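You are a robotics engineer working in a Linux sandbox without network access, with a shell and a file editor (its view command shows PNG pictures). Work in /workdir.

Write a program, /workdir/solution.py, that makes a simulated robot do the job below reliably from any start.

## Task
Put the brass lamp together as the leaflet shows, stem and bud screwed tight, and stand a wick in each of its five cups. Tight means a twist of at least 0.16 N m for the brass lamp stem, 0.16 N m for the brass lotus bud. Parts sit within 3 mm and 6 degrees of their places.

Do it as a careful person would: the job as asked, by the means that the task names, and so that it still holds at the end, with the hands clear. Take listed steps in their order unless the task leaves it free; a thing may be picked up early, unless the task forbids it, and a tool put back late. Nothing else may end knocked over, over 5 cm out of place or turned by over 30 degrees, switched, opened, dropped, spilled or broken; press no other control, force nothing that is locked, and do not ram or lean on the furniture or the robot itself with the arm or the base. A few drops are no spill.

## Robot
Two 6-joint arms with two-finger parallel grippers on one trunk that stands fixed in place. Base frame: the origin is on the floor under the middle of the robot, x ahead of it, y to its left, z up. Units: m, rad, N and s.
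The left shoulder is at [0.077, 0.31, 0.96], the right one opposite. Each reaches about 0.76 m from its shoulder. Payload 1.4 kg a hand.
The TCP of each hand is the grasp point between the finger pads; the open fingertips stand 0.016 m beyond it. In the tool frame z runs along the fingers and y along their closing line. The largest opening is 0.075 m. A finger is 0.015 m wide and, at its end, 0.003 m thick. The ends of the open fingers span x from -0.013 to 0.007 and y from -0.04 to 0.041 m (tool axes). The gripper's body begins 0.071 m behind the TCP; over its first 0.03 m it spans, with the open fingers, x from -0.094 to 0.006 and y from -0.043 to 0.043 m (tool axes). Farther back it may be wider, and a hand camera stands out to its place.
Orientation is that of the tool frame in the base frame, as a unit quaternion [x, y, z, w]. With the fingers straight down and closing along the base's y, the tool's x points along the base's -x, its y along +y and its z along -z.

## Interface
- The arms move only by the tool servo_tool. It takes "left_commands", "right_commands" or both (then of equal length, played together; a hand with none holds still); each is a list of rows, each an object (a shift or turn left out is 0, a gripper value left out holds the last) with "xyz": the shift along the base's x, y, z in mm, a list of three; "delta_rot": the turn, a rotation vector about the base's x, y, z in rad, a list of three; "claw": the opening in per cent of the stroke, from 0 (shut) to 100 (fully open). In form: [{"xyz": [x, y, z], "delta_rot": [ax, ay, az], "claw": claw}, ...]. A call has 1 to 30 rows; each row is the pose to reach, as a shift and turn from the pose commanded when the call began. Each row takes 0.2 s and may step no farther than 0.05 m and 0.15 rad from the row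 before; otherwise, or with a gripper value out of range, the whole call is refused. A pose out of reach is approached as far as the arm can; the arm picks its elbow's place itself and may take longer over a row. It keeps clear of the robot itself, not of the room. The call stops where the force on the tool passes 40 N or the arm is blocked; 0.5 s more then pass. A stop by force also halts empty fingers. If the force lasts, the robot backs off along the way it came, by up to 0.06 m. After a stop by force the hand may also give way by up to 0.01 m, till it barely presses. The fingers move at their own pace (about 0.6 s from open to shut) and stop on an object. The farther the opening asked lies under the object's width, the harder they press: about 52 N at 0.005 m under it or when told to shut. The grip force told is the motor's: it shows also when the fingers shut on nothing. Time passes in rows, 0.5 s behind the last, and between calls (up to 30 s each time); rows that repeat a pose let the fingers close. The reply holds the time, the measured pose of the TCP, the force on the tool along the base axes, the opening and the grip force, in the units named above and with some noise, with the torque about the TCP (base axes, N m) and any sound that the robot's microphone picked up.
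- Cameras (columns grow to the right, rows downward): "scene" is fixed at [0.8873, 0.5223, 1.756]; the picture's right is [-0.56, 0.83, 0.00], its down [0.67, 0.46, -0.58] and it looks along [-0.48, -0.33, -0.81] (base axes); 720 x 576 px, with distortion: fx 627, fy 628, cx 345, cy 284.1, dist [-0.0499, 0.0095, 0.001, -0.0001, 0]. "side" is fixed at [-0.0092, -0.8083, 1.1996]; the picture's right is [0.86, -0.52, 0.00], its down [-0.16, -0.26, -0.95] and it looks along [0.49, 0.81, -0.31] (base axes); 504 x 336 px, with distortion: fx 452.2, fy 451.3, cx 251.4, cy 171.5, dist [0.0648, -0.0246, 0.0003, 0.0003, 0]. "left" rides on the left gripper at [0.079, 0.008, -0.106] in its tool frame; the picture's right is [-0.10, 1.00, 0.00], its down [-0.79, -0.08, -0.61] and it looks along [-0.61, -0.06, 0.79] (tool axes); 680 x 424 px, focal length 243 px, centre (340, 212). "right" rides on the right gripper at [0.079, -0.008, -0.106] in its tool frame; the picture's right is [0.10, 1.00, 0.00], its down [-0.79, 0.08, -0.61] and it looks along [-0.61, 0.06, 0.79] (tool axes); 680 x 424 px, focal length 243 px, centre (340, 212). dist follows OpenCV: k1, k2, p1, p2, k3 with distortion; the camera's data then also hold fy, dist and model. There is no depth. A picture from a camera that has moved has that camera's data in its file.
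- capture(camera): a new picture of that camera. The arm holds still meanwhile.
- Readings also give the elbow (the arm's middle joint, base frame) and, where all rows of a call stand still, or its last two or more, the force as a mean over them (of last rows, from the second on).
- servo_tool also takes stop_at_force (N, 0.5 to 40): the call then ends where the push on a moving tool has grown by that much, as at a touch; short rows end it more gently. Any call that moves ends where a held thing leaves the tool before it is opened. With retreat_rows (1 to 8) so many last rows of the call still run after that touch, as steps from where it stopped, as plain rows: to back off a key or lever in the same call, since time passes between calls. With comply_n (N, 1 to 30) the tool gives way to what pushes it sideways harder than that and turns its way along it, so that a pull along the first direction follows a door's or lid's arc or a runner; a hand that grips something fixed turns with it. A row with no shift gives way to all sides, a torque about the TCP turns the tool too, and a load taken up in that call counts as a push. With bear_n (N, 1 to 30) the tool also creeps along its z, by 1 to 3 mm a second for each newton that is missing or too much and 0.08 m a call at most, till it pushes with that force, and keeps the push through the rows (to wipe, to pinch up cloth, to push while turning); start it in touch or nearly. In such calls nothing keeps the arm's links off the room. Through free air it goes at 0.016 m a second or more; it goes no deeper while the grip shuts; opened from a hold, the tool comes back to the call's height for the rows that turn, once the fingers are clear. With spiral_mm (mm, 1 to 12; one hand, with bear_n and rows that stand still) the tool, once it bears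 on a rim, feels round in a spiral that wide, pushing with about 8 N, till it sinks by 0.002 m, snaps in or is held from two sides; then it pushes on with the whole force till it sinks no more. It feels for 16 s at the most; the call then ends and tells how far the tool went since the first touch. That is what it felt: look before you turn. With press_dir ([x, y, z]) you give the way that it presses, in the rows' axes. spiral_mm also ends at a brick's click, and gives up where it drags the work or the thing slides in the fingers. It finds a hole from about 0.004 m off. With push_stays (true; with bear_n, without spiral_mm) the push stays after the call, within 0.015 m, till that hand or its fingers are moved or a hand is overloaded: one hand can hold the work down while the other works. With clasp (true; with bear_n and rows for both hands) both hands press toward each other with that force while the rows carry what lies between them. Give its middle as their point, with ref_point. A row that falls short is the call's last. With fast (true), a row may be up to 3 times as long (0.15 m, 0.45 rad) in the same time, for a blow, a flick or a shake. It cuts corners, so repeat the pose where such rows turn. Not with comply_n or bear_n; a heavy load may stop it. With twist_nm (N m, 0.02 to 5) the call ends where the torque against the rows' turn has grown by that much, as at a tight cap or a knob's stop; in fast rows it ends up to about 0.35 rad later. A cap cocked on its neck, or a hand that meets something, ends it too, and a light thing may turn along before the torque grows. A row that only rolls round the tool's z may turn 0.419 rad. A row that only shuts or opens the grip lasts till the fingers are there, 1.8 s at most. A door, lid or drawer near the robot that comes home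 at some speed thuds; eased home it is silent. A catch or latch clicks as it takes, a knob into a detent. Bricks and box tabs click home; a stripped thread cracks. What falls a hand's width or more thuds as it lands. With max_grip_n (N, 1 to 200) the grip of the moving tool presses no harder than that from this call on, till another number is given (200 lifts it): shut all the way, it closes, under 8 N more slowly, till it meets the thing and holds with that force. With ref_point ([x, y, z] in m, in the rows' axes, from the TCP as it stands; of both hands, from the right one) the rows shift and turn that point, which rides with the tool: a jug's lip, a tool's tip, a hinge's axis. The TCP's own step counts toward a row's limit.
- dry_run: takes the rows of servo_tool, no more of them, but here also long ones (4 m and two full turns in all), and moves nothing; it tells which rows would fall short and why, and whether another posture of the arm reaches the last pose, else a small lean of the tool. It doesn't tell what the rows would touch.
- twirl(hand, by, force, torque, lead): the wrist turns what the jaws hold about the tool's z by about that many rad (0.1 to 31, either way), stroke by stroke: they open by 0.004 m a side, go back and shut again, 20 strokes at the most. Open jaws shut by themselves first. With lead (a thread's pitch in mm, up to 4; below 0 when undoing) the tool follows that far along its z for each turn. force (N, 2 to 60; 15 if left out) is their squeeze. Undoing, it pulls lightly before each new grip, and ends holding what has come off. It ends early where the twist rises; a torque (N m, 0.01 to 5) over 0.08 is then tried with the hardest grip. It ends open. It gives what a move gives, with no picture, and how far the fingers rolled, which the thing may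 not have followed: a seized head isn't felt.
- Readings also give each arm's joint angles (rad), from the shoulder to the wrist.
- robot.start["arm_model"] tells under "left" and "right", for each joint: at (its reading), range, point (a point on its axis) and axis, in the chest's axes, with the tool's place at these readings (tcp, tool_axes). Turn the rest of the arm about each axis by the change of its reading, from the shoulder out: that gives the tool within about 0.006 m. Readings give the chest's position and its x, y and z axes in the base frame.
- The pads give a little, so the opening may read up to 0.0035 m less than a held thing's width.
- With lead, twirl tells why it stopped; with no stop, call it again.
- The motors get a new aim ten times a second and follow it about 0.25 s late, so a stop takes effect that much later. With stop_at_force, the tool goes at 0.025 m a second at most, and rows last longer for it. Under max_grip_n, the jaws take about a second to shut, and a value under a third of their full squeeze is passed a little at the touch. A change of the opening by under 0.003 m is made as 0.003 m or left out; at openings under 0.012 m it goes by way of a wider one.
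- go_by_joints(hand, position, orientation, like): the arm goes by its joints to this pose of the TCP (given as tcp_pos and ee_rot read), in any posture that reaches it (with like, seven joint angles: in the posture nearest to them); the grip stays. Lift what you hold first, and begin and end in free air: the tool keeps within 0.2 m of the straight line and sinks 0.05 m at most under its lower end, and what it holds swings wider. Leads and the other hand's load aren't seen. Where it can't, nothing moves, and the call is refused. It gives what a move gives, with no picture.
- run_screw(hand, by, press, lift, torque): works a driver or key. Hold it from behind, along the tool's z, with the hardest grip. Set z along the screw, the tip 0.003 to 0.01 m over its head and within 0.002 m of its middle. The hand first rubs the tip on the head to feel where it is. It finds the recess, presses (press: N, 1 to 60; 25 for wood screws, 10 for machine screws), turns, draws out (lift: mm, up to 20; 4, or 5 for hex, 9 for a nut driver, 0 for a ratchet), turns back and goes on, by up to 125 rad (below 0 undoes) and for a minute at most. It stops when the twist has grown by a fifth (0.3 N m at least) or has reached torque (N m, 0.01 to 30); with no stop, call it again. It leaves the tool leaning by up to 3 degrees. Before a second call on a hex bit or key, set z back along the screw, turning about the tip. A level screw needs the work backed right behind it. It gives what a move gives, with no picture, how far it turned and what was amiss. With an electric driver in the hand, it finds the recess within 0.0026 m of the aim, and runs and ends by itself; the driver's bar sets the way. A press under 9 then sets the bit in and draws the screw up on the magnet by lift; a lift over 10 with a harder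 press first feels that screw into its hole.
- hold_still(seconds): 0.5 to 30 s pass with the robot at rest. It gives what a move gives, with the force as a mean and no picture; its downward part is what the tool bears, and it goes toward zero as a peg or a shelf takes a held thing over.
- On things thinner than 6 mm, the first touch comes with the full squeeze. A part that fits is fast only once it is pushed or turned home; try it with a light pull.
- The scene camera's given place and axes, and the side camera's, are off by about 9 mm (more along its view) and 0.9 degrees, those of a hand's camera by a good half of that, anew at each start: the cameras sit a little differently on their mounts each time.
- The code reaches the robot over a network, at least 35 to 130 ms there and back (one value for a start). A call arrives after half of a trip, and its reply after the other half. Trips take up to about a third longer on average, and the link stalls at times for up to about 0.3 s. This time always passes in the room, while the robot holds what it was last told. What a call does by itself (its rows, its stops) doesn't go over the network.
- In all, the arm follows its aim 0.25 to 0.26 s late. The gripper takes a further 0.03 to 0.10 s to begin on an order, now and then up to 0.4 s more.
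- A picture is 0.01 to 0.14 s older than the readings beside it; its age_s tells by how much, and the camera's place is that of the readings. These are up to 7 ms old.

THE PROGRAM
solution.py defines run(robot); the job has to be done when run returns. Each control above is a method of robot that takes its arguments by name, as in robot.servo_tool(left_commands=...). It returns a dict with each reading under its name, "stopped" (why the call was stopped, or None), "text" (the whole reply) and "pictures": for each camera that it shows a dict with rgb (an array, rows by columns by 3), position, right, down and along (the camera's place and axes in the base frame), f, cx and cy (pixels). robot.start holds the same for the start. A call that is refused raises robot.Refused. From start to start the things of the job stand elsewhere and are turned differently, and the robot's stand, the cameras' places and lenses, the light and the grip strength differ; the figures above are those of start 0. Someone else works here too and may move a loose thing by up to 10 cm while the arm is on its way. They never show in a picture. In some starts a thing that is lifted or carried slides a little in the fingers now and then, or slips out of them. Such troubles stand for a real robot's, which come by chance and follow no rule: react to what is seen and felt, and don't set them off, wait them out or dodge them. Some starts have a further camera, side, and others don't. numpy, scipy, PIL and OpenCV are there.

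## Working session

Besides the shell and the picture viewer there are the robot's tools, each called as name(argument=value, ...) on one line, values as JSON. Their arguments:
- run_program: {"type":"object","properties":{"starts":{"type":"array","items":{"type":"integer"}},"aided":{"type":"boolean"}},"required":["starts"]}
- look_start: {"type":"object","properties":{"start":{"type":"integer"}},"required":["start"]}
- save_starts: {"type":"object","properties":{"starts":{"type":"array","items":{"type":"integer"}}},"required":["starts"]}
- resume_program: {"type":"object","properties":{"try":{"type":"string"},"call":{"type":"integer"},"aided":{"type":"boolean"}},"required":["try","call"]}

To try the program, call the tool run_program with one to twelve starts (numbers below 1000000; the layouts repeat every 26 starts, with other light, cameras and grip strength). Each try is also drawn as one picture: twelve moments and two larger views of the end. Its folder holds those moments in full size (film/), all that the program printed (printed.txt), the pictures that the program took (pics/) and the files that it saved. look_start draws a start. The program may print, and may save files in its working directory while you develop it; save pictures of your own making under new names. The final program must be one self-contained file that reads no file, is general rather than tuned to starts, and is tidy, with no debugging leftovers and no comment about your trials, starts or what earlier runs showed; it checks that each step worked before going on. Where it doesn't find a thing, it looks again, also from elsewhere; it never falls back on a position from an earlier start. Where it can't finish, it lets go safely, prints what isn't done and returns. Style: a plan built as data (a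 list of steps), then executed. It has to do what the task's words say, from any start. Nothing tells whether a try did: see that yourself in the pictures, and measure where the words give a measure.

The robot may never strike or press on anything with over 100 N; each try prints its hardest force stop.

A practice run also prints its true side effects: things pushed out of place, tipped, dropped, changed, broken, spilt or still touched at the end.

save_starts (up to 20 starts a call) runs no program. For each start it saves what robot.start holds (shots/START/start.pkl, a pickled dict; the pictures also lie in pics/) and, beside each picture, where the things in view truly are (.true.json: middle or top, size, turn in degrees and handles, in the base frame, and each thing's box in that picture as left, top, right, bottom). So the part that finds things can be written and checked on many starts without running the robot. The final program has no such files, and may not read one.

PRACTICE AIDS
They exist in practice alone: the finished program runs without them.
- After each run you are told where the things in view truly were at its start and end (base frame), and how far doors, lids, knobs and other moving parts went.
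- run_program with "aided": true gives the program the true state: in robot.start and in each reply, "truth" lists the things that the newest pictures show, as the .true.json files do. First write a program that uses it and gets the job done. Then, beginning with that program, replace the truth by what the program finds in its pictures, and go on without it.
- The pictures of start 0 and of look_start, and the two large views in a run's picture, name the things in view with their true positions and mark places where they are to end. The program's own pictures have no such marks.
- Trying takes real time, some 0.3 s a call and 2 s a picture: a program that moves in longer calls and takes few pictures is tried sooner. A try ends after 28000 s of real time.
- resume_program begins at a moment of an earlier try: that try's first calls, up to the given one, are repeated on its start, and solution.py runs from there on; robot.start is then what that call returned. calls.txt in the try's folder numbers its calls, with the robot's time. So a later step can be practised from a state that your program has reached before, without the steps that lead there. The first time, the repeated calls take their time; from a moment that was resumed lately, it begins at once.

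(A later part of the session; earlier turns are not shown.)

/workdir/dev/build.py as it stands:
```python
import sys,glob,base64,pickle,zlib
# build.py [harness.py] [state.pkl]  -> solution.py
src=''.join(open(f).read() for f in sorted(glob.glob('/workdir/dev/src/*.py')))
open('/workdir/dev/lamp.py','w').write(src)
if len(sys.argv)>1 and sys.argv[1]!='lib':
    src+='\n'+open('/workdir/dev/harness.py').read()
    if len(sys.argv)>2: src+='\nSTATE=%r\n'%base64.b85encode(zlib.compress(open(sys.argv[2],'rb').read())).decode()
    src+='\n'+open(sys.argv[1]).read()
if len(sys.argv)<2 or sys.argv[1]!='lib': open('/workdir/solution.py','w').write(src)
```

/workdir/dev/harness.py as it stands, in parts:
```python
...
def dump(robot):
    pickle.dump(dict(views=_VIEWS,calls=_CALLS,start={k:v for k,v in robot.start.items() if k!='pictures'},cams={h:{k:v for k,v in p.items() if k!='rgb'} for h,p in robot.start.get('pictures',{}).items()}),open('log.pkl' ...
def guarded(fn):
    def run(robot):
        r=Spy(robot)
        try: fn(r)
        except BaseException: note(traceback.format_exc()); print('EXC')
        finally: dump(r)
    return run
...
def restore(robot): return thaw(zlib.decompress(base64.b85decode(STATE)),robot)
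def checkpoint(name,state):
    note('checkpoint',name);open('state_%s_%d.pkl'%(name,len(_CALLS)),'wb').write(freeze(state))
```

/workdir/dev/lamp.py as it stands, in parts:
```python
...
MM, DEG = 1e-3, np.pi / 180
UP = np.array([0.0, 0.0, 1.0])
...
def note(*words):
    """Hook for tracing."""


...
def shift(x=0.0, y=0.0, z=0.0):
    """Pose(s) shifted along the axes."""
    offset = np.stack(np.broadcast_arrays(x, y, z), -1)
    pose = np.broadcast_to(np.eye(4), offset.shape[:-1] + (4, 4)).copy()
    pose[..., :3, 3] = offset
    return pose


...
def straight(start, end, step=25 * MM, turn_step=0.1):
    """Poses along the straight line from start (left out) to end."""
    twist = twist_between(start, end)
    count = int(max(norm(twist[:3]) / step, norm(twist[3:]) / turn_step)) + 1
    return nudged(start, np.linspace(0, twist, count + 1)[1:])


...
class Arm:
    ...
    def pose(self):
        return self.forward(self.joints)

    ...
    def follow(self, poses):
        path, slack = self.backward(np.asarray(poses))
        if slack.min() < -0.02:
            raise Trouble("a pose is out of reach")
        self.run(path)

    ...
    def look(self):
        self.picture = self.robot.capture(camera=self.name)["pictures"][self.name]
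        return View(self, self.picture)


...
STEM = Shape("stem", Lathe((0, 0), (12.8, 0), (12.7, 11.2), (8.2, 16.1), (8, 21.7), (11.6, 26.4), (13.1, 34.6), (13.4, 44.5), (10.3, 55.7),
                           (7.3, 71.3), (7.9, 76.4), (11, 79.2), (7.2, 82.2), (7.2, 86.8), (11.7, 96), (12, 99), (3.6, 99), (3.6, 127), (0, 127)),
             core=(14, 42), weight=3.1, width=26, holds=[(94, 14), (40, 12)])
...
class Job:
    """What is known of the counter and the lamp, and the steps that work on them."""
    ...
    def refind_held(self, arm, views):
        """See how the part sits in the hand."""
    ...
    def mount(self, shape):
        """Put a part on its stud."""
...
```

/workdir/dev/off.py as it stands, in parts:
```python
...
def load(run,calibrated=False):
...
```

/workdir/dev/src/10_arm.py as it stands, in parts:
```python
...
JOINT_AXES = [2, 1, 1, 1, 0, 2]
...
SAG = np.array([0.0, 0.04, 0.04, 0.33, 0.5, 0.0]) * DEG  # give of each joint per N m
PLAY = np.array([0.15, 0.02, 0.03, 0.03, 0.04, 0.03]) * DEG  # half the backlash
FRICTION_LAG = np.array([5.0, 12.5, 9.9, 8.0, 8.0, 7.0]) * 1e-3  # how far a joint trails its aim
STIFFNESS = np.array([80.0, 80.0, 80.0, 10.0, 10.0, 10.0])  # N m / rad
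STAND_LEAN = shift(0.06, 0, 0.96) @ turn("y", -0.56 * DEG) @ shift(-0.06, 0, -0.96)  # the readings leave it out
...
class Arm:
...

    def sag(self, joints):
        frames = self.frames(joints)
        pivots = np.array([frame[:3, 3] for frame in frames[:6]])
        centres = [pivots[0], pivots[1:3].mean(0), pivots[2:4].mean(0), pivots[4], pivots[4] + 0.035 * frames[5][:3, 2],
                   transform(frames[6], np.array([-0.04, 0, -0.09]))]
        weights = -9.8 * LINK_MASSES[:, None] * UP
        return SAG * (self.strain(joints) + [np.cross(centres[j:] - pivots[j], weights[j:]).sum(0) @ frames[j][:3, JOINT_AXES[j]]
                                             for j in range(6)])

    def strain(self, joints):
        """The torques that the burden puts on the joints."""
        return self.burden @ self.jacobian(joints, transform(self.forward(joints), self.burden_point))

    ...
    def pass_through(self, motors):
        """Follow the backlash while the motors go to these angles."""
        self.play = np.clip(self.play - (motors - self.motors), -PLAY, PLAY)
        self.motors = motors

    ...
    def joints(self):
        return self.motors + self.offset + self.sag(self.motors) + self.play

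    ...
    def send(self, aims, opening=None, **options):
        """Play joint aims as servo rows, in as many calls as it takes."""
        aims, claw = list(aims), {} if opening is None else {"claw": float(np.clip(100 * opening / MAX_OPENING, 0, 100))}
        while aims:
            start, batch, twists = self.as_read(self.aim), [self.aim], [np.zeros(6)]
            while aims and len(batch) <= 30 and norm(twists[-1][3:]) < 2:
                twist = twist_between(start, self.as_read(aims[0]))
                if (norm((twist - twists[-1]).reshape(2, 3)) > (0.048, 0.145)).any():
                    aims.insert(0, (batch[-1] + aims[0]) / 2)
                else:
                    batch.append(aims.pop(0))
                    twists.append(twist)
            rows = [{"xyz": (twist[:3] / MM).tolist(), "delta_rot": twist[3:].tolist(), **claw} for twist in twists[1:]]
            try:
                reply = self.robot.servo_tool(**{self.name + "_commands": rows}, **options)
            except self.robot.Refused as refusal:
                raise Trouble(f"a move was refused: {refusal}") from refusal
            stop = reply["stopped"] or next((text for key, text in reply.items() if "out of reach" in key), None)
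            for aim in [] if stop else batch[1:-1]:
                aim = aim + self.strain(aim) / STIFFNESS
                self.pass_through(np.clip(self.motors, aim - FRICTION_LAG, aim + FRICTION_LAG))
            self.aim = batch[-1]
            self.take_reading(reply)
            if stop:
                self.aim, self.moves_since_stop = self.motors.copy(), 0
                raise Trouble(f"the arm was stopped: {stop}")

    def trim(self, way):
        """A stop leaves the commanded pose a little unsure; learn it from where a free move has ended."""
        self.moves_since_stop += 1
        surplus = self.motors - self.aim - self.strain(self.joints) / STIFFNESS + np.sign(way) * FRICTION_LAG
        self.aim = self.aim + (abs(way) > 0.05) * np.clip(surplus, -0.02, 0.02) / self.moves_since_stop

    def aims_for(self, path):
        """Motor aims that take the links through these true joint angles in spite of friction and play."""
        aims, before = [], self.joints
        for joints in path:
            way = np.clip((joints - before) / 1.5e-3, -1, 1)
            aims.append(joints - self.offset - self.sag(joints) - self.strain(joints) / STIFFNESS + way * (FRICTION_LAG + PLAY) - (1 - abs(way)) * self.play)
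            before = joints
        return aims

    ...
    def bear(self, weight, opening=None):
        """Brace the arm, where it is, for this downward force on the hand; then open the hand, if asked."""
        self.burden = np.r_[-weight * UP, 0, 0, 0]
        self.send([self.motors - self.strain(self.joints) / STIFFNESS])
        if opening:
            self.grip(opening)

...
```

```bash
cd /workdir && cat dev/off.py; ls runs/019_start1 | head -30; ls runs
```

```text
# offline helpers: rebuild arms and views from a run's log
import sys,pickle,glob,json,time
sys.path.insert(0,'/workdir/dev')
import lamp
from lamp import *
np.set_printoptions(precision=3,suppress=True,linewidth=200)
class Fake:
    def __init__(s,start): s.start=start
def load(run,calibrated=False):
    L=pickle.load(open(f'/workdir/runs/{run}/log.pkl','rb'))
    st=dict(L['start']);st['pictures']=L['cams']
    rob=Fake(st);arms={h:Arm(rob,h) for h in('left','right')}
    V=[]
    for i,d in enumerate(L['views']):
        a=arms[d['hand']]
        v=View(a,dict(d['pic'],rgb=cv2.imdecode(d['png'],1)));v.reading=d['reading'];v.width=d['width'];v.id=i;v.call=d['call'];V.append(v)
        if calibrated: a.offset=d['offset'].copy();a.mount=d['mount'].copy()
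    return L,arms,V
def save(name,rgb): cv2.imwrite(f'/workdir/v/{name}.png',np.ascontiguousarray(rgb[...,::-1] if rgb.ndim==3 else rgb))
def tile(ims,cols):
    h=max(i.shape[0] for i in ims);w=max(i.shape[1] for i in ims)
    ims=[cv2.copyMakeBorder(i if i.ndim==3 else np.dstack([i]*3),0,h-i.shape[0]+2,0,w-i.shape[1]+2,0) for i in ims]
    while len(ims)%cols: ims.append(np.zeros_like(ims[0]))
    return np.vstack([np.hstack(ims[i:i+cols]) for i in range(0,len(ims),cols)])
def truth(n):
    out=[];on=False
    for l in open('/workdir/layouts.txt'):
        if l.startswith('=='): on=int(l.split()[1])==n%26
        elif on:
            nm=l[3:26].strip();c=eval(l[l.index('('):l.index(')')+1]);r=l[l.index(')')+1:]
            r=r[r.index(']')+1:].split() if ']' in r else ['0','0']
            out.append((nm,np.array(c),float(r[0]),float(r[1])))
    return out
import os
RUNS=['006_start4','006_start6']+sorted(os.path.basename(r) for r in glob.glob('/workdir/runs/007*'))
def num(run): return int(run.split('start')[1])
def loadc(run):
    L,arms,V=load(run);c=pickle.load(open(f'/workdir/dev/cal_{run}.pkl','rb'))
    for h,a in arms.items(): a.offset,a.mount=c[0][h]
    for v,t in zip(V,c[1]): v.tweak=t
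    for v in V: v.update()
    return L,arms,V
SH={s.name:s for s in(FOOT,DISH,STEM,RING,BUD,WICK)}
def true_parts(n):
    out=[]
    for nm,c,yaw,tilt in truth(n):
        for k,s in SH.items():
            if k in nm and 'switch' not in nm:
                out.append(Part(s,shift(*c)@turn('z',yaw*DEG)@turn('x',tilt*DEG)@shift(*-s.middle)))
    return out
def draw(part,v,others=(),size=220,pad=1.25):
    pts,px,out,wo,_=visible_outline(part,v,others);c=v.project(part.middle)
    R=max(abs(v.project(transform(part.pose,part.shape.skin))-c).max()*pad,8);s=size/2/R
    im=cv2.warpAffine(v.rgb,np.array([[s,0,size/2-s*c[0]],[0,s,size/2-s*c[1]]]),(size,size),flags=cv2.INTER_CUBIC)
    for p in px: cv2.circle(im,tuple(np.int32(((p-c)*s+size/2)*16)),14,(0,0,255),-1,cv2.LINE_AA,4)
    cv2.putText(im,'%d %.2f'%(getattr(v,'id',0),part.match),(2,12),0,.4,(255,0,0));return im
def hz():
    src=open('/workdir/dev/harness.py').read();src=src[src.index('_POINTS={}'):];g=vars(lamp);g['Spy']=Fake;g['pickle']=pickle;exec(src,g);return g['freeze'],g['thaw']
def loadr(run,state):
    L=pickle.load(open(f'/workdir/runs/{run}/log.pkl','rb'));S=hz()[1](open(state,'rb').read(),None);arms=S[0];V=[]
    for i,d in enumerate(L['views']):
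        a=arms[d['hand']];v=View(a,dict(d['pic'],rgb=cv2.imdecode(d['png'],1)));v.reading=d['reading'];v.width=d['width'];v.id=i;v.call=d['call'];v.update();V.append(v)
    return L,S,V
def crop(v,c,R,size=300):
    c=v.project(c);s=size/2/R
    return cv2.warpAffine(v.rgb,np.array([[s,0,size/2-s*c[0]],[0,s,size/2-s*c[1]]]),(size,size),flags=cv2.INTER_CUBIC)
def axial(part,v,rmax,z0,z1,s=6,over=True):
    "picture resampled on the plane through the part's axis that faces the camera; profile drawn on the right half"
    e=transform(inverse(part.pose),v.eye);b=np.arctan2(e[1],e[0])+np.pi/2
    r,z=np.meshgrid(np.arange(-rmax,rmax,1/s),np.arange(z1,z0,-1/s))
    px=v.project(transform(part.pose,np.dstack([r*np.cos(b),r*np.sin(b),z]).reshape(-1,3)*MM)).reshape(r.shape+(2,))
    im=cv2.remap(v.rgb,px.astype(np.float32),None,cv2.INTER_CUBIC)
    pts=part.shape.outline(e,.5*MM)[0];n=np.array([e[0],e[1],0]);q=(e+(pts-e)*((e@n)/((e-pts)@n))[:,None])/MM
    for x,y in zip(q[:,0]*np.cos(b)+q[:,1]*np.sin(b),q[:,2]):
        if over: cv2.circle(im,(int((x+rmax)*s*16),int((z1-y)*s*16)),9,(0,0,255),-1,cv2.LINE_AA,4)
    for y in range(int(np.ceil(z0/10)*10),int(z1),10): cv2.putText(im,'-%d'%y,(0,int((z1-y)*s)+4),0,.35,(255,255,255))
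    return im
def loadj(run,state=None,step=None):
    "log, job (state after step), views"
    d=f'/workdir/runs/{run}';L=pickle.load(open(d+'/log.pkl','rb'))
    f=state or glob.glob(f'{d}/state_s{step}_*.pkl')[0];job=hz()[1](open(f,'rb').read(),None)[1];arms={a.name:a for a in job.arms};V=[]
    for i,e in enumerate(L['views']):
        a=arms[e['hand']];h=a.held;a.held=e['held'] and Part(SH[e['held'][0]],e['held'][1])
        v=View(a,dict(e['pic'],rgb=cv2.imdecode(e['png'],1)));a.held=h;v.reading=e['reading'];v.width=e['width'];v.id=i;v.call=e['call'];v.update();V.append(v)
        v.truth=L['calls'][e['call']-1][2].get('truth')
    return L,job,V
def drawm(part,v,others=(),size=300,pad=1.25,reach=2):
    "outline coloured by whether an edge was found: green hit, red miss"
    pts,px,out,wo,_=visible_outline(part,v,others);c=v.project(part.middle)
    R=min(max(abs(v.project(part.skin)-c).max()*pad,8),300);s=size/2/R
    im=cv2.warpAffine(v.rgb,np.array([[s,0,size/2-s*c[0]],[0,s,size/2-s*c[1]]]),(size,size),flags=cv2.INTER_CUBIC if s>1 else cv2.INTER_AREA)
    if len(pts):
        miss,plain=find_edges(v,px,out,reach,part.shape.brass);h=np.minimum(plain/.04,1)*np.clip(2-abs(miss)/.7,0,1)
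        for p,k,w in zip(px,h,wo): cv2.circle(im,tuple(np.int32(((p-c)*s+size/2)*16)),16 if w>.5 else 8,(0,160,0) if k>.5 else (255,0,255),-1,cv2.LINE_AA,4)
        cv2.putText(im,'%d %.2f n%d'%(v.id,h@wo/wo.sum(),wo.sum()),(2,12),0,.45,(0,0,255))
    return im
def whole_of(job,shapes=None):
    ps=[p for p in job.lamp.values() if p.shape is not RING and(shapes is None or p.shape in shapes)]
    return Part(Shape("lamp",[(p.shape.bodies[0][0],shift(z=job.height_of(p.shape))) for p in ps],core=(0,0)),job.lamp[FOOT].pose)
def scatter(x,y,c=None,title='',ylim=None,xlim=None,size=(330,190)):
    w,h=size;im=np.full((h,w,3),255,np.uint8);x,y=np.asarray(x,float),np.asarray(y,float);xl=xlim or(x.min(),x.max()+1e-9);yl=ylim or(y.min(),y.max()+1e-9)
    X=lambda v:int(28+(v-xl[0])/(xl[1]-xl[0])*(w-34));Y=lambda v:int(h-14-(v-yl[0])/(yl[1]-yl[0])*(h-26))
    for v in np.linspace(*yl,5): cv2.line(im,(28,Y(v)),(w,Y(v)),(220,220,220));cv2.putText(im,'%.3g'%v,(0,Y(v)+3),0,.32,(0,0,0))
    for v in np.linspace(*xl,4): cv2.putText(im,'%.3g'%v,(X(v)-14,h-2),0,.32,(0,0,0))
    P=[(220,0,0),(0,0,220),(0,150,0),(200,120,0),(160,0,160),(0,160,160)]
    for k,(a,b) in enumerate(zip(x,y)): cv2.circle(im,(X(a),Y(np.clip(b,*yl))),1,P[int(c[k])%6] if c is not None else P[0],-1)
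    cv2.putText(im,title,(34,9),0,.36,(0,0,0));return im
calls.txt
film
film.png
log.pkl
out.txt
pics
printed.txt
solution.py
state_s1_36.pkl
state_s2_36.pkl
state_s3_67.pkl
state_s4_218.pkl
003_start4
004_start15
004_start4
005_start4
006_start0
006_start1
006_start12
006_start14
006_start17
006_start2
006_start25
006_start3
006_start4
006_start6
006_start7
006_start9
007_start0
007_start1
007_start12
007_start14
007_start17
007_start2
007_start25
007_start3
007_start5
007_start7
007_start8
007_start9
008_start8
009_start8
010_start8
011_start8
012_start8
013_start8
014_start8
015_start8
016_start8
017_start0
017_start5
017_start8
018_start8
019_start0
019_start1
019_start12
019_start2
019_start20
019_start3
019_start4
019_start6
019_start7
019_start9
```

```bash
cd /workdir && export OMP_NUM_THREADS=1 OPENBLAS_NUM_THREADS=1 && python3 - <<'E'
import pickle
L=pickle.load(open('runs/019_start9/log.pkl','rb'))
for i in (83,86,87,88,89,93):
    n,k,o=L['calls'][i]
    print(i,n,[t for t in o.get('truth',[]) if 'stem' in t['name'] or 'foot' in t['name']])
print(L['calls'][87][2].keys())
print(L['calls'][87][2]['text'][:1500])
E
for r in 009 010 011 012; do echo == $r; head -c 1500 runs/${r}_start8/out.txt; done
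```

```text
83 capture [{'name': 'brass lamp foot', 'centre': [0.5, 0.096, 0.784], 'size': [0.116, 0.116, 0.068], 'yaw': 41.0, 'tilt': 0, 'foot_top_z': [0.75, 0.818]}, {'name': 'brass lamp stem', 'centre': [0.499, 0.095, 0.901], 'size': [0.027, 0.027, 0.127], 'yaw': -42.0, 'tilt': 1, 'foot_top_z': [0.837, 0.964]}]
86 servo_tool [{'name': 'brass lamp foot', 'centre': [0.5, 0.096, 0.784], 'size': [0.116, 0.116, 0.068], 'yaw': 41.0, 'tilt': 0, 'foot_top_z': [0.75, 0.818]}, {'name': 'brass lamp stem', 'centre': [0.499, 0.096, 0.888], 'size': [0.027, 0.027, 0.127], 'yaw': -42.0, 'tilt': 1, 'foot_top_z': [0.824, 0.952]}]
87 servo_tool [{'name': 'brass lamp foot', 'centre': [0.5, 0.096, 0.784], 'size': [0.116, 0.116, 0.068], 'yaw': 41.0, 'tilt': 0, 'foot_top_z': [0.75, 0.818]}, {'name': 'brass lamp stem', 'centre': [0.502, 0.101, 0.881], 'size': [0.027, 0.027, 0.127], 'yaw': -42.0, 'tilt': 1, 'foot_top_z': [0.818, 0.945]}]
88 servo_tool [{'name': 'brass lamp foot', 'centre': [0.5, 0.096, 0.784], 'size': [0.116, 0.116, 0.068], 'yaw': 41.0, 'tilt': 0, 'foot_top_z': [0.75, 0.818]}, {'name': 'brass lamp stem', 'centre': [0.502, 0.1, 0.882], 'size': [0.027, 0.027, 0.127], 'yaw': -41.0, 'tilt': 4, 'foot_top_z': [0.817, 0.946]}]
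89 servo_tool [{'name': 'brass lamp foot', 'centre': [0.5, 0.096, 0.784], 'size': [0.116, 0.116, 0.068], 'yaw': 41.0, 'tilt': 0, 'foot_top_z': [0.75, 0.818]}, {'name': 'brass lamp stem', 'centre': [0.5, 0.098, 0.882], 'size': [0.027, 0.027, 0.127], 'yaw': -41.0, 'tilt': 5, 'foot_top_z': [0.817, 0.946]}]
93 servo_tool [{'name': 'brass lamp foot', 'centre': [0.5, 0.096, 0.784], 'size': [0.116, 0.116, 0.068], 'yaw': 41.0, 'tilt': 0, 'foot_top_z': [0.75, 0.818]}, {'name': 'brass lamp stem', 'centre': [0.494, 0.09, 0.872], 'size': [0.027, 0.027, 0.127], 'yaw': -41.0, 'tilt': 12, 'foot_top_z': [0.807, 0.937]}]
dict_keys(['stopped', 'text', 'time', 'left_tcp_pos', 'left_ee_rot', 'left_ft_force', 'left_moment', 'left_grip_width', 'left_grip_force', 'left_joint angles', 'left_elbow', 'right_tcp_pos', 'right_ee_rot', 'right_ft_force', 'right_moment', 'right_grip_width', 'right_grip_force', 'right_joint angles', 'right_elbow', "right joints allow a turn about the tool's z of", 'chest position', 'chest axes', 'truth'])
time: 189.2
left_tcp_pos: [0.1323, 0.5604, 1.0708]
left_ee_rot: [-0.574, 0.783, 0.163, 0.174]
left_ft_force: [0.2, 0.5, -0.2]
left_moment: [-0.02, 0.02, 0.03]
left_grip_width: 0.075
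left_grip_force: 0.0
left_joint angles: [-1.264, -0.22, 0.0, 1.681, 1.204, 1.627, -0.012]
left_elbow: [0.0488, 0.264, 1.2181]
right_tcp_pos: [0.4934, 0.1124, 0.9349]
right_ee_rot: [-0.305, 0.84, 0.183, 0.41]
right_ft_force: [0.8, 0.4, 0.2]
right_moment: [-0.13, 0.17, -0.02]
right_grip_width: 0.0232
right_grip_force: 50.6
right_joint angles: [0.754, 0.675, 0.0, 1.347, 0.187, 1.56, 0.063]
right_elbow: [0.1949, -0.1741, 1.166]
right joints allow a turn about the tool's z of: [1.92, -2.094]
chest position: [-0.0001, -0.0001, 0.96]
chest axes: [[1.0, 0.0, 0.0], [0.0, 1.0, 0.0], [0.0, 0.0, 1.0]]
== 009
[2] refit foot [-1.4  0.3  1.1  6.8  1.3 88.7] match 0.57 view [0]
[4] settle [ 0.1 -0.8  0.5 -5.3  0.1 -2.5] -> [-0.2 -0.1  0.  -0.9  0.9 -0.3] 1
[5] refit foot [-0.3 -0.1  0.8  9.5  2.1  6.9] match 0.69 view [0, 1]
[12] settle [ 0.4 -0.   2.2  2.1 -1.3 -0.3] -> [-0.1 -0.6 -0.4 -1.6  1.9 -1.1] 6
[13] before grip pos [0.4107 0.1763 0.8104] err None lag [ 0.4  0.2 -0.1 -9.5 -0.4 -0.1] F [-2.3 -3.4 -0.9] M [ 0.02  0.04 -0.03] w 0.0402 0.1 None 'time: 63.7\nleft_tcp_pos: [0.2199, 0.361, 1.0035]\nleft_ee_rot: [-0.002, 0.999, 0.004, 0.054]\nleft_ft_force: [0.9, -1.0, -0.8]\nleft_moment: [0.01, -0.02, 0.03]\nleft_grip_width: 0.0749\nleft_grip_force: 0.1\nleft_joint angles: [-0.314, -0.316, 0.0, 1.983, 1.37, 1.543, -0.309]\nleft_elbow: [0.0011, 0.2811,'
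[14] gripped pos [0.4105 0.1764 0.8104] err [-0.2708 -0.4594 -0.4018  0.4298  4.6863 -6.0659] lag [ 0.9 -0.2  0.4 -8.8 -1.3 -7.1] F [ 0.3 -1.6  1.5] M [0.2  0.27 0.03] w 0.007 57.8 None 'time: 65.1\nleft_tcp_pos: [0.2199, 0.361, 1.0035]\nleft_ee_rot: [-0.002, 0.999, 0.004, 0.054]\nleft_ft_force: [0.7, -0.9, -0.2]\nleft_mean force: [0.4, -0.34, -0.59]\nleft_moment: [0.06, 0.03, 0.03]\nleft_grip_width: 0.0749\nleft_grip_force: 0.1\nleft_joint angles: [-0.314, -0.316, 0.0, 1.983, 1.37, 1.543, '
[15] Traceback (most recent call last):
  File "solution.py", line 720, in run
    try: fn(r)
         ~~^^^
  File "solution.py", line 768, in main
    T=shift(z=.16)@G();go(a,T);rep(a,'lifted',T);foot.pose=a.pose@grip;refit(foot,[a.look()],(.00== 010
[2] refit foot [ -0.9   0.8   0.2   3.4  -0.5 173.6] match 0.45 view [0]
[8] settle [ 0.4  0.3  1.3  4.  -2.9 -0.6] -> [ 0.2  0.1  0.2  0.1  0.1 -0.7] 5
[9] refit foot [-0.3 -0.6  0.8  6.6 -0.7 76.2] match 0.55 view [0, 1]
[16] settle [-0.1 -0.8  0.8 -0.9 -0.7 -1.6] -> [ 0.1  0.8  0.4  2.4 -2.4 -0.2] 6
[17] before grip pos [0.4114 0.1775 0.8103] err None lag [-4.6  8.8  5.8 -2.8  5.8 -0.1] F [1.6 0.6 1. ] M [-0.04  0.    0.02] w 0.0402 0.0 None ["right joints allow a turn about the tool's z of: [2.094, -2.094]"]
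[18] gripped pos [0.4115 0.1772 0.8093] err [ 0.1978  0.395  -0.564   5.0144  1.0588 -0.1158] lag [-2.6  9.   1.9  1.1  1.1 -1. ] F [0.8 1.8 2. ] M [0.01 0.26 0.02] w 0.007 58.5 None ["right joints allow a turn about the tool's z of: [2.094, -2.094]"]
[20] lifted pos [0.3877 0.1445 0.8286] err [ -23.5451  -32.2667  -81.3017 -182.8046  137.7338   -1.457 ] lag [  2.4 -80.9 -89.8 -50.5  -7.9  -3.8] F [ -4.2  -5.  -15.8] M [ 0.08 -0.06  0.  ] w 0.007 57.8 None ["right joints allow a turn about the tool's z of: [2.094, -2.094]"]
[21] refit foot [   2.3    4.4   -2.6   48.5  -50.4 -144.3] match 0.56 view [4]
[25] over site pos [ 0.3537 -0.3754  0.8265] err [-34.0216   9.7758  -0.7322  61.9374 132.876  -26.7346] lag [  13.4   51.9   15.5 -198.2   -0.9  -15.9] F [-12.5  -2.2  21.7] M [0.61 0.33 0.13] w 0.007 57.7 None ["right joints allow a turn about the tool's z of: [2.443, -1.745]"]
[26] down 0.008 pos [ 0.3562 -0.3757  0.8228] err [-31.5396   9.4634  15.4772  59.8756 120.== 011
[4] refit dish [ -0.3   0.    0.4  -2.6   3.4 -18.3] match 0.87 view [0]
[11] settle [-0.3  0.5  1.   0.9 -1.7  1.9] -> [ 0.5 -1.2  0.8 -2.1 -1.  -1. ] 6
[13] gripped pos [ 0.4346 -0.0114  0.7833] err [ 0.4409 -1.1568  0.8001 -4.6206 -4.0271 -1.0362] lag [-0.5 -6.4  4.6 -0.5  0.2  0.1] F [ 0.5 -1.  -0.1] M [0.   0.01 0.01] w 0.025 58.4 None []
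[15] lifted pos [ 0.4349 -0.0116  0.8731] err [ 0.7601 -1.343   0.6882 -4.703  -5.1944 -2.7993] lag [-0.7 -9.3 -8.8 16.7  2.9 -1.2] F [-0.9 -0.2 -3.2] M [-0.04  0.01  0.  ] w 0.025 57.9 None []
[17] weigh 2.05 per joint [2.58 2.13 1.82] rest [ 1.8 -3.1 -0.3  1.6 -2.5  3.2] band [2.3 8.9 6.2 4.7 0.3 4.6]
[19] refit dish [-0.8 -0.   0.5 -1.8 10.5 98.8] match 0.87 view [2]
[23] refit foot [-1.7 -0.9 -0.  -0.   0.  39.1] match 0.88 view [4]
[27] settle [ 0.9 -0.4  2.  -1.8 -3.2 -0.1] -> [-0.1 -0.1  0.2 -0.9 -0.5 -0.1] 2
[28] checkpoint dishover
[29] down 0.066 pos [0.4098 0.178  0.837 ] err [ 0.3105 -0.2333  1.0727 -0.929  -0.5849 -0.0583] lag [ -0.6  12.9  11.7 -12.1   2.    0.8] F [ 0.5  0.2 -0.7] M [0.03 0.07 0.02] w 0.025 57.9 None []
[30] down 0.06 pos [0.4098 0.1781 0.8309] err [ 0.3193 -0.1526  0.9442 -0.5798 -0.8824  0.1482] lag [  0.7  12.9  11.1 -11.    1.5   0.9] F [-0.9 -0.4 -1.7] M [-0.01  0.04 -0.04] w 0.025 57.7 None []
[31] down 0.05 pos [0.4097 0.1781 0.821 ] err [ 0.1913 -0.1067  1.0865 -0.4918 -0.6471  0.1507] lag [ -0.7  13.6  10.9 -12.1   1.3   0.5] F [-0.1  0.  -0.2] M [0.02 0.06 0.01] w 0.025 58.2 None []
[32] down 0.== 012
[8] settle [ 0.8  0.8  0.9  4.5 -4.6 -0.5] -> [-0.   1.   1.   3.7 -2.5  1.8] 6
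[10] hover xyz [ 0.2  1.4 73. ] tilt [-2. -4.] yaw 0.38 lag [-1.  0. -0. 11. -0. -0.] F [-0.5  0.2 -3.1] M [ 0.03  0.01 -0.01] w 0.023 []
[11] down 0.068 xyz [ 0.8  2.2 69.9] tilt [-6. -8.] yaw 0.38 lag [-2. 14.  5.  3. -2.  1.] F [ 0.7  2.  -1.6] M [-0.03  0.1  -0.02] w 0.023 []
[12] down 0.065 xyz [-0.8  0.7 65.8] tilt [-0. -4.] yaw 0.38 lag [-2. 15.  2.  4. -4. -1.] F [ 1.4  1.8 -1.1] M [-0.03  0.02 -0.03] w 0.023 []
[13] down 0.062 xyz [ 0.2  1.  65. ] tilt [-4. -6.] yaw 0.38 lag [-4. 18.  5. -3. -5. -9.] F [ 0.1  1.2 -1.8] M [0.01 0.07 0.06] w 0.023 []
[14] down 0.059 xyz [ 0.1  0.7 60.5] tilt [-4. -4.] yaw 0.38 lag [-4. 16.  3. -1.  4. -3.] F [-1.5 -0.9 -2.2] M [ 0.    0.04 -0.02] w 0.023 []
[15] down 0.056 xyz [-0.1  3.5 58.2] tilt [  1. -12.] yaw 0.38 lag [ -2.  13.  10.   1.  -1. -10.] F [-0.8 -0.9 -3.2] M [-0.02  0.16  0.04] w 0.023 []
[16] press xyz [ 0.4  4.1 59.9] tilt [ -0. -13.] yaw 0.38 lag [-1. -4. -3. 16. -4. -6.] F [-0.1  0.  -1.1] M [-0.01  0.1   0.03] w 0.023 []
[19] turn xyz [ 1.4  1.6 59.2] tilt [ 10. -14.] yaw 0.50 lag [ -9.  11. -17.  28.  28. -51.] F [-3.1 -1.6 -0.6] M [ 0.05  0.01 -0.59] w 0.023 []
[20] turn xyz [ 0.1  0.1 59. ] tilt [16. -4.] yaw 0.67 lag [ -7.   9.  -7.  14.  26. -49.] F [-3.4 -2.6 -1.7] M [ 0.12  0.09 -0.45] w 0.023 []
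[21] turn xyz [ 1.8 -0.2 58.8] tilt [ 4. -0.] yaw 0.85 lag [ -7.  12. -13.  20.  25. -34.] F [-3.2 -2.7 -1.3] M [ 0.07  0.03 -0.34] w 
```

```bash
cd /workdir && cat dev/fric5.py; echo; cat dev/fric3.py | head -60
```

```text
from off import *
D=pickle.load(open('fric3.pkl','rb'))
R=[];S=[];T=[];JJ=[];RUN=[];VV=[]
for n,d in enumerate(D):
    if d['shut'] or d['stopped'] or not 3<len(d['aims'])<31: continue
    q=d['aims'];v=q[-2]-q[-3];s=np.sign(v);ok=[]
    for j in range(6):
        i=len(q)-2
        while i>0 and (q[i,j]-q[i-1,j])*s[j]>0: i-=1
        ok.append(abs(q[-2,j]-q[i,j])>.045 and 1e-3<abs(v[j])<.03)
    R.append(np.where(ok,(q[-1]-d['after'])*1e3,np.nan));S.append(s);T.append(d['tau']);JJ.append(d['J']);RUN.append(num(d['run'])*2+(d['h']=='left'));VV.append(v)
R,S,T,JJ,RUN,VV=map(np.array,(R,S,T,JJ,RUN,VV));E=R.copy()
for j in range(6):
    m=np.isfinite(R[:,j]);X=np.c_[S[:,j],S[:,j]*abs(T[:,j]),np.ones(len(S)),T[:,j],VV[:,j]*1e3][m];c=np.linalg.lstsq(X,R[m,j],rcond=None)[0];E[m,j]-=X@c
    print(j+1,m.sum(),c,E[m,j].std())
    print('    per arm gain',np.array([ (E[m&(RUN==r),j]*S[m&(RUN==r),j]).mean() for r in np.unique(RUN)]).round(1))
    print('    per arm bias',np.array([ (E[m&(RUN==r),j]).mean() for r in np.unique(RUN)]).round(1))
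m=np.isfinite(E[:,1:4]).all(1);print(m.sum());print(np.corrcoef(E[m][:,1:4].T));x=np.einsum('nij,nj->ni',JJ[m][:,:,1:4],E[m][:,1:4]);print(x.std(0),np.percentile(abs(x[:,2]),[50,80,90,95,99]))
m=np.isfinite(E).all(1);print(m.sum());print(np.corrcoef(E[m].T));x=np.einsum('nij,nj->ni',JJ[m],E[m]);print(x.std(0))

from off import *
def replay(run):
    L,arms,V=load(run);cmd={h:a.as_read(a.motors) for h,a in arms.items()};out=[];stopped={h:False for h in arms};shut={h:False for h in arms}
    for k,(n,kw,r) in enumerate(L['calls']):
        if n!='servo_tool': continue
        h='left' if 'left_commands' in kw else 'right';a=arms[h];rows=kw[h+'_commands']
        P=nudged(cmd[h],np.array([np.r_[np.array(x['xyz'])*MM,x['delta_rot']] for x in rows]));before=a.motors.copy();a0=a.backward(STAND_LEAN@cmd[h])[0]
        aims=a.backward(STAND_LEAN@P)[0];cmd[h]=P[-1];a.take_reading(r)
        if 'claw' in rows[-1]: shut[h]=rows[-1]['claw']==0
        if r['stopped'] or 'out of reach' in r['text']: stopped[h]=True
        out.append(dict(k=k+1,h=h,aims=np.r_[[a0],aims],before=before,after=a.motors.copy(),tau=a.sag(a.motors)/np.maximum(SAG,1e-9),run=run,shut=shut[h],stopped=stopped[h],t=r['time'],F=a.force,M=a.moment,J=a.jacobian(a.motors)))
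    return out
if __name__=='__main__':
    D=sum((replay('019_start%d'%n) for n in(0,1,2,3,4,6,7,9,12,20)),[]);pickle.dump(D,open('fric3.pkl','wb'))
    for d in D:
        if d['run']=='019_start9' and 84<=d['k']<=89:
            print(d['k'],d['t'],'before',((d['before']-d['aims'][-1])*1e3).round(1),'after',((d['after']-d['aims'][-1])*1e3).round(1));print(((d['aims']-d['aims'][-1])*1e3).round(0).T)
```

```bash
cd /workdir && cp -r dev/src dev/src_bak3 && python3 - <<'E'
import re
p='dev/src/10_arm.py';s=open(p).read()
s=s.replace('''FRICTION_LAG = np.array([5.0, 12.5, 9.9, 8.0, 8.0, 7.0]) * 1e-3  # how far a joint trails its aim
''','''FRICTION = np.array([(4.9, 3.3, 3.5, 4.8, 5.8, 6.5), (0, 1.05, 1.0, 4.0, 9.0, 0)]) * 1e-3  # lag behind the aim, and more per N m
DROOP = np.array([0.0, 1.8, 2.7, -0.9, 0.0, 0.0]) * 1e-3  # where a joint would rest beside its aim without friction
''')
s=s.replace('''    def sag(self, joints):
        frames = self.frames(joints)''','''    def torques(self, joints):
        """What each joint bears of the links' weight and of the burden."""
        frames = self.frames(joints)''')
s=s.replace('''        return SAG * (self.strain(joints) + [np.cross(centres[j:] - pivots[j], weights[j:]).sum(0) @ frames[j][:3, JOINT_AXES[j]]
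                                             for j in range(6)])
''','''        return self.strain(joints) + [np.cross(centres[j:] - pivots[j], weights[j:]).sum(0) @ frames[j][:3, JOINT_AXES[j]] for j in range(6)]

    def give(self, joints):
        """How far beside its aim each motor would come to rest, and by how much friction makes it stop short of that."""
        return self.strain(joints) / STIFFNESS + DROOP, FRICTION[0] + FRICTION[1] * abs(self.torques(joints))
''')
s=s.replace("self.offset + self.sag(self.motors) + self.play","self.offset + SAG * self.torques(self.motors) + self.play")
s=s.replace('''                aim = aim + self.strain(aim) / STIFFNESS
                self.pass_through(np.clip(self.motors, aim - FRICTION_LAG, aim + FRICTION_LAG))
''','''                beside, lag = self.give(aim)
                self.pass_through(np.clip(self.motors, aim + beside - lag, aim + beside + lag))
''')
s=s.replace('''        surplus = self.motors - self.aim - self.strain(self.joints) / STIFFNESS + np.sign(way) * FRICTION_LAG
''','''        beside, lag = self.give(self.motors)
        surplus = self.motors - self.aim - beside + np.sign(way) * lag
''')
s=s.replace('''            way = np.clip((joints - before) / 1.5e-3, -1, 1)
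            aims.append(joints - self.offset - self.sag(joints) - self.strain(joints) / STIFFNESS + way * (FRICTION_LAG + PLAY) - (1 - abs(way)) * self.play)
            before = joints
''','''            way, motors = np.clip((joints - before) / 0.7e-3, -1, 1), joints - self.offset
            beside, lag = self.give(motors)
            aims.append(motors - SAG * self.torques(motors) - beside + way * (lag + PLAY) - (1 - abs(way)) * self.play)
            before = joints
''')
s=s.replace("self.send([self.motors - self.strain(self.joints) / STIFFNESS])","self.send([self.motors - self.give(self.motors)[0]])")
open(p,'w').write(s)
E
grep -n "sag(\|FRICTION_LAG" dev/src/*.py dev/fake.py; tail -3 runs/019_start9/calls.txt | cut -c1-200; ls runs/019_start9 runs/019_start2 | grep state; cat dev/fake.py
```

```text
278 520.0 s servo_tool
279 521.0 s servo_tool
280 523.4 s servo_tool
state_s1_36.pkl
state_s2_41.pkl
state_s3_69.pkl
state_s4_117.pkl
state_s1_36.pkl
state_s2_36.pkl
state_s3_67.pkl
state_s4_110.pkl
# logic test: kinematic robot, oracle vision.  fake.py [layouts]
from pl import *
import traceback
def play(n,verbose=False,setup=None):
    rng=np.random.default_rng(n);W=scene_of(n,rng);L,arms,V=load('007_start8');log=[];st=dict(t=0.,pics=0,hand=None,turn=0,plan=0)
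    lamp.note=lambda *w:log.append(' '.join(map(str,w)))
    lamp.print=lambda *w:log.append('PRINT '+' '.join(map(str,w)))
    if setup: setup(W)
    job=Job.__new__(Job);rob=arms['left'].robot
    for h in('left','right'): rob.start['pictures'][h]=dict(rob.start['pictures'][h],rgb=np.zeros((424,680,3),np.uint8))
    Job.__init__(job,rob)
    def setj(a,q):
        for _ in range(4): a.motors=a.motors+q-a.joints
        a.aim=a.motors.copy()
    def run(a,path,opening=None):
        if not len(path): return
        st['t']+=.2*len(path)+.8;before=a.pose;setj(a,path[-1])
        if opening is not None: a.width=opening
        a.moment=np.zeros(3)
        if st['hand'] and st['hand'][0] is a:
            p=st['hand'][1];p.pose=a.pose@st['hand'][2]
            if not a.held: st['turn']+=abs(twist_between(before,a.pose)[5]);a.moment[2]=.4*(st['turn']>THREADS.get(p.shape,0))
    def grip(a,opening,force=200):
        st['t']+=1.5
        if opening==0:
            p=min(W.parts,key=lambda p:p.distance(a.pose[None,:3,3]+a.pose[None,:3,2]*.008)[0]+.1*norm(p.middle-a.pose[:3,3]));st['hand']=(a,p,inverse(a.pose)@p.pose);a.width=p.shape.width if a.width<.06 else p.shape.height
        else:
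            if st['hand'] and st['hand'][0] is a:
                p=st['hand'][1];foot=W.parts[[q.shape for q in W.parts].index(FOOT)]
                if p.shape is not WICK and norm((p.pose-foot.pose)[:2,3])<.01: p.pose=shift(*foot.pose[:2,3],TABLE+SEATS[p.shape]+LEAD*max(THREADS.get(p.shape,0)-st['turn'],0))@make_pose((0,0,0),p.pose[:3,:3])
                st['hand']=None
            a.width=opening
    def look(a):
        st['t']+=.3;st['pics']+=1;v=View(a,a.picture);v.id=st['pics'];return v
    def fit(part,views,doubt,others=(),reaches=None):
        sh=FOOT if part.shape.name=='lamp' else part.shape
        q=min([p for p in W.parts if p.shape is sh],key=lambda p:norm(p.pose[:3,3]-part.pose[:3,3]))
        d=norm(q.pose[:3,3]-part.pose[:3,3]);part.match=.9*(d<.012)
        if d<.012:
            if sh is RING and abs((twist_between(part.pose,q.pose)[5]+.628)%1.2566-.628)>.15: part.match=.3
            part.pose=shift(*(q.pose[:3,3]-part.pose[:3,3]+rng.normal(0,.0003,3)))@part.pose
    def survey(j):
        j.scene=Scene(W.board.pose,W.mat);j.scene.parts=[Part(p.shape,p.pose.copy(),.9) for p in W.parts if p.shape not in HIDE];st['t']+=50
        setj(j.arms[0],j.arms[0].backward(tool_pose(.22,.36,1,0,.1))[0]);setj(j.arms[1],j.arms[1].backward(tool_pose(*SURVEY['right'][-1]))[0])
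    def search(shape,views,places,scene,wanted):
        return [Part(shape,p.pose.copy(),.9) for p in W.parts if p.shape is shape and norm(places-transform(p.pose,shape.core*UP)).min()<.005 and all(norm(q.middle-p.middle)>.01 for q in scene.parts)][:wanted]
    Arm.run,Arm.grip,Arm.look=run,grip,look;Arm.trim=lambda a,x:None;Arm.bear=lambda a,x,o=None:o and grip(a,o)
    lamp.fit_outline,lamp.search,lamp.colour_share=fit,search,lambda *a:1.
    t=time.time();ok=True
    for title,act,*args in PLAN:
        log.append('STEP '+title+' t=%.0f'%st['t']);st['turn']=0
        try: ok=carry_out(job,title,survey if act is Job.survey else act,*args)
        except Exception: log.append(traceback.format_exc());ok=False;print(log[-1])
        if not ok: break
    o='%2d %s sim %.0f pics %d cpu %.0f relays %d'%(n,'ok' if ok else 'FAIL '+title,st['t'],st['pics'],time.time()-t,sum('relay' in l for l in log))+''.join('\n      '+l for l in dict.fromkeys(log) if l.startswith('PRINT'))
    open('/tmp/fake%d.txt'%n,'w').write('\n'.join(log));return o
HIDE=[SH[k] for k in os.environ.get('HIDE','').split()]
if __name__=='__main__':
    from multiprocessing import Pool
    for o in Pool(2).imap(play,[int(a) for a in sys.argv[1:]] or range(26)): print(o,flush=True)
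```

```bash
cd /workdir && cat > dev/x_peck.py <<'E'
def _thread(self,arm,seated,depth):
    checkpoint('thread',(seated,depth,self))
    rng=np.random.default_rng(0);top=(seated@arm.held.pose)[:3,3]+depth*UP;R=[]
    where=lambda:((arm.pose@arm.held.pose)[:3,3]-top)*1e3
    tr=lambda:[(t['centre'],t['tilt']) for t in arm.robot.truth if 'stem' in t['name'] or 'foot' in t['name']]
    for trial in range(48):
        spot=rng.uniform(-2.2,2.2,2)*MM*(trial>0)
        at=lambda h:shift(*spot,depth+h*MM)@seated
        up=shift(z=at(12)[2,3]-arm.pose[2,3])@arm.pose
        arm.follow([*straight(arm.pose,up,3*MM),at(12),at(12),at(12),*straight(at(12),at(1.5),1.5*MM)])
        rec=[where()];h0=1.5
        for h in(-1.5,-4.5,-7.5):
            arm.follow(straight(at(h0),at(h),1.01*MM));rec.append(where());h0=h
            if rec[-1][2]-h>2.5: break
        note('peck',trial,(spot*1e3).round(1),*[r.round(1) for r in rec],arm.force,tr())
        R.append((spot,rec))
        if trial%12==11:
            arm.follow(straight(arm.pose,shift(z=.02)@arm.pose,3*MM));h=arm.held;self.refind_held(arm,[arm.look()]);arm.held=h
    pickle.dump(R,open('pecks.pkl','wb'));raise SystemExit
Job.thread=_thread
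def main(robot):
    first,job=restore(robot);job.mount(STEM)
run=guarded(main)
E
python3 dev/build.py dev/x_peck.py runs/019_start9/state_s3_67.pkl
```

```text
(no output)
```

resume_program(try="019_start9", call=67, aided=true)

```text
start 9: the program ran to its end; ended at 495 s after 152 calls; force stops 0; side effects: lamp stem is still touched; picture: runs/020_start9/film.png
truly, at the start (base frame, m): brass lamp foot middle [0.5, 0.096, 0.784], turned 41.0 degrees; brass drip dish middle [0.604, -0.075, 0.771], turned 176.0 degrees; five-cup lamp ring middle [0.505, -0.23, 0.772], turned -90.0 degrees; cotton wick middle [0.361, -0.21, 0.756], turned 76.0 degrees; cotton wick middle [0.379, -0.342, 0.766], turned 88.0 degrees; cotton wick middle [0.625, -0.336, 0.768], turned 74.0 degrees; cotton wick middle [0.507, -0.141, 0.779], turned 110.0 degrees; cotton wick middle [0.461, -0.107, 0.779], turned -143.0 degrees; brass lamp stem middle [0.575, -0.31, 0.827], turned -90.0 degrees; brass lotus bud middle [0.479, -0.027, 0.763], turned 102.0 degrees; sponge middle [0.45, -0.69, 0.766]; lamp parts board middle [0.505, -0.195, 0.762], turned -90.0 degrees
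truly, at the end (base frame, m): brass lamp foot middle [0.5, 0.096, 0.784], turned 41.0 degrees; brass drip dish middle [0.5, 0.097, 0.799], turned -154.0 degrees; five-cup lamp ring middle [0.505, -0.23, 0.772], turned -90.0 degrees; cotton wick middle [0.361, -0.21, 0.756], turned 76.0 degrees; cotton wick middle [0.379, -0.342, 0.766], turned 88.0 degrees; cotton wick middle [0.625, -0.336, 0.768], turned 74.0 degrees; cotton wick middle [0.507, -0.141, 0.779], turned 110.0 degrees; cotton wick middle [0.461, -0.107, 0.779], turned -143.0 degrees; brass lamp stem middle [0.503, 0.098, 0.903], turned -40.0 degrees; brass lotus bud middle [0.479, -0.027, 0.763], turned 102.0 degrees; yellow sari doll middle [0.742, -0.049, 0.841], turned 90.0 degrees; clay dancer figurine middle [0.691, 0.287, 0.823], turned 2.0 degrees; lamp parts board middle [0.505, -0.195, 0.762], turned -90.0 degrees; lamp leaflet middle [0.479, 0.429, 0.883], turned -90.0 degrees; blue-frocked doll rider middle [0.906, 0.009, 0.868], turned to -0.0 degrees (shut -70.0, open 70.0); rose-frocked doll rider middle [0.906, -0.072, 0.868], turned to -0.0 degrees (shut -70.0, open 70.0)
truly, parts that move: umbrella switch turns from 0 (shut) to 24 (open) degrees: -0 at the start, -0 to -0 on the way, -0 at the end; swing switch turns from 0 (shut) to 24 (open) degrees: -0 at the start, -0 to -0 on the way, -0 at the end; carousel switch turns from 0 (shut) to 24 (open) degrees: -0 at the start, -0 to -0 on the way, -0 at the end; rose-frocked doll rider turns from -70 (shut) to 70 (open) degrees: -0 at the start, -0 to -0 on the way, -0 at the end; blue-frocked doll rider turns from -70 (shut) to 70 (open) degrees: -0 at the start, -0 to -0 on the way, -0 at the end; lights switch turns from 0 (shut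) to 24 (open) degrees: 24 at the start, 24 to 24 on the way, 24 at the end
EXC
```

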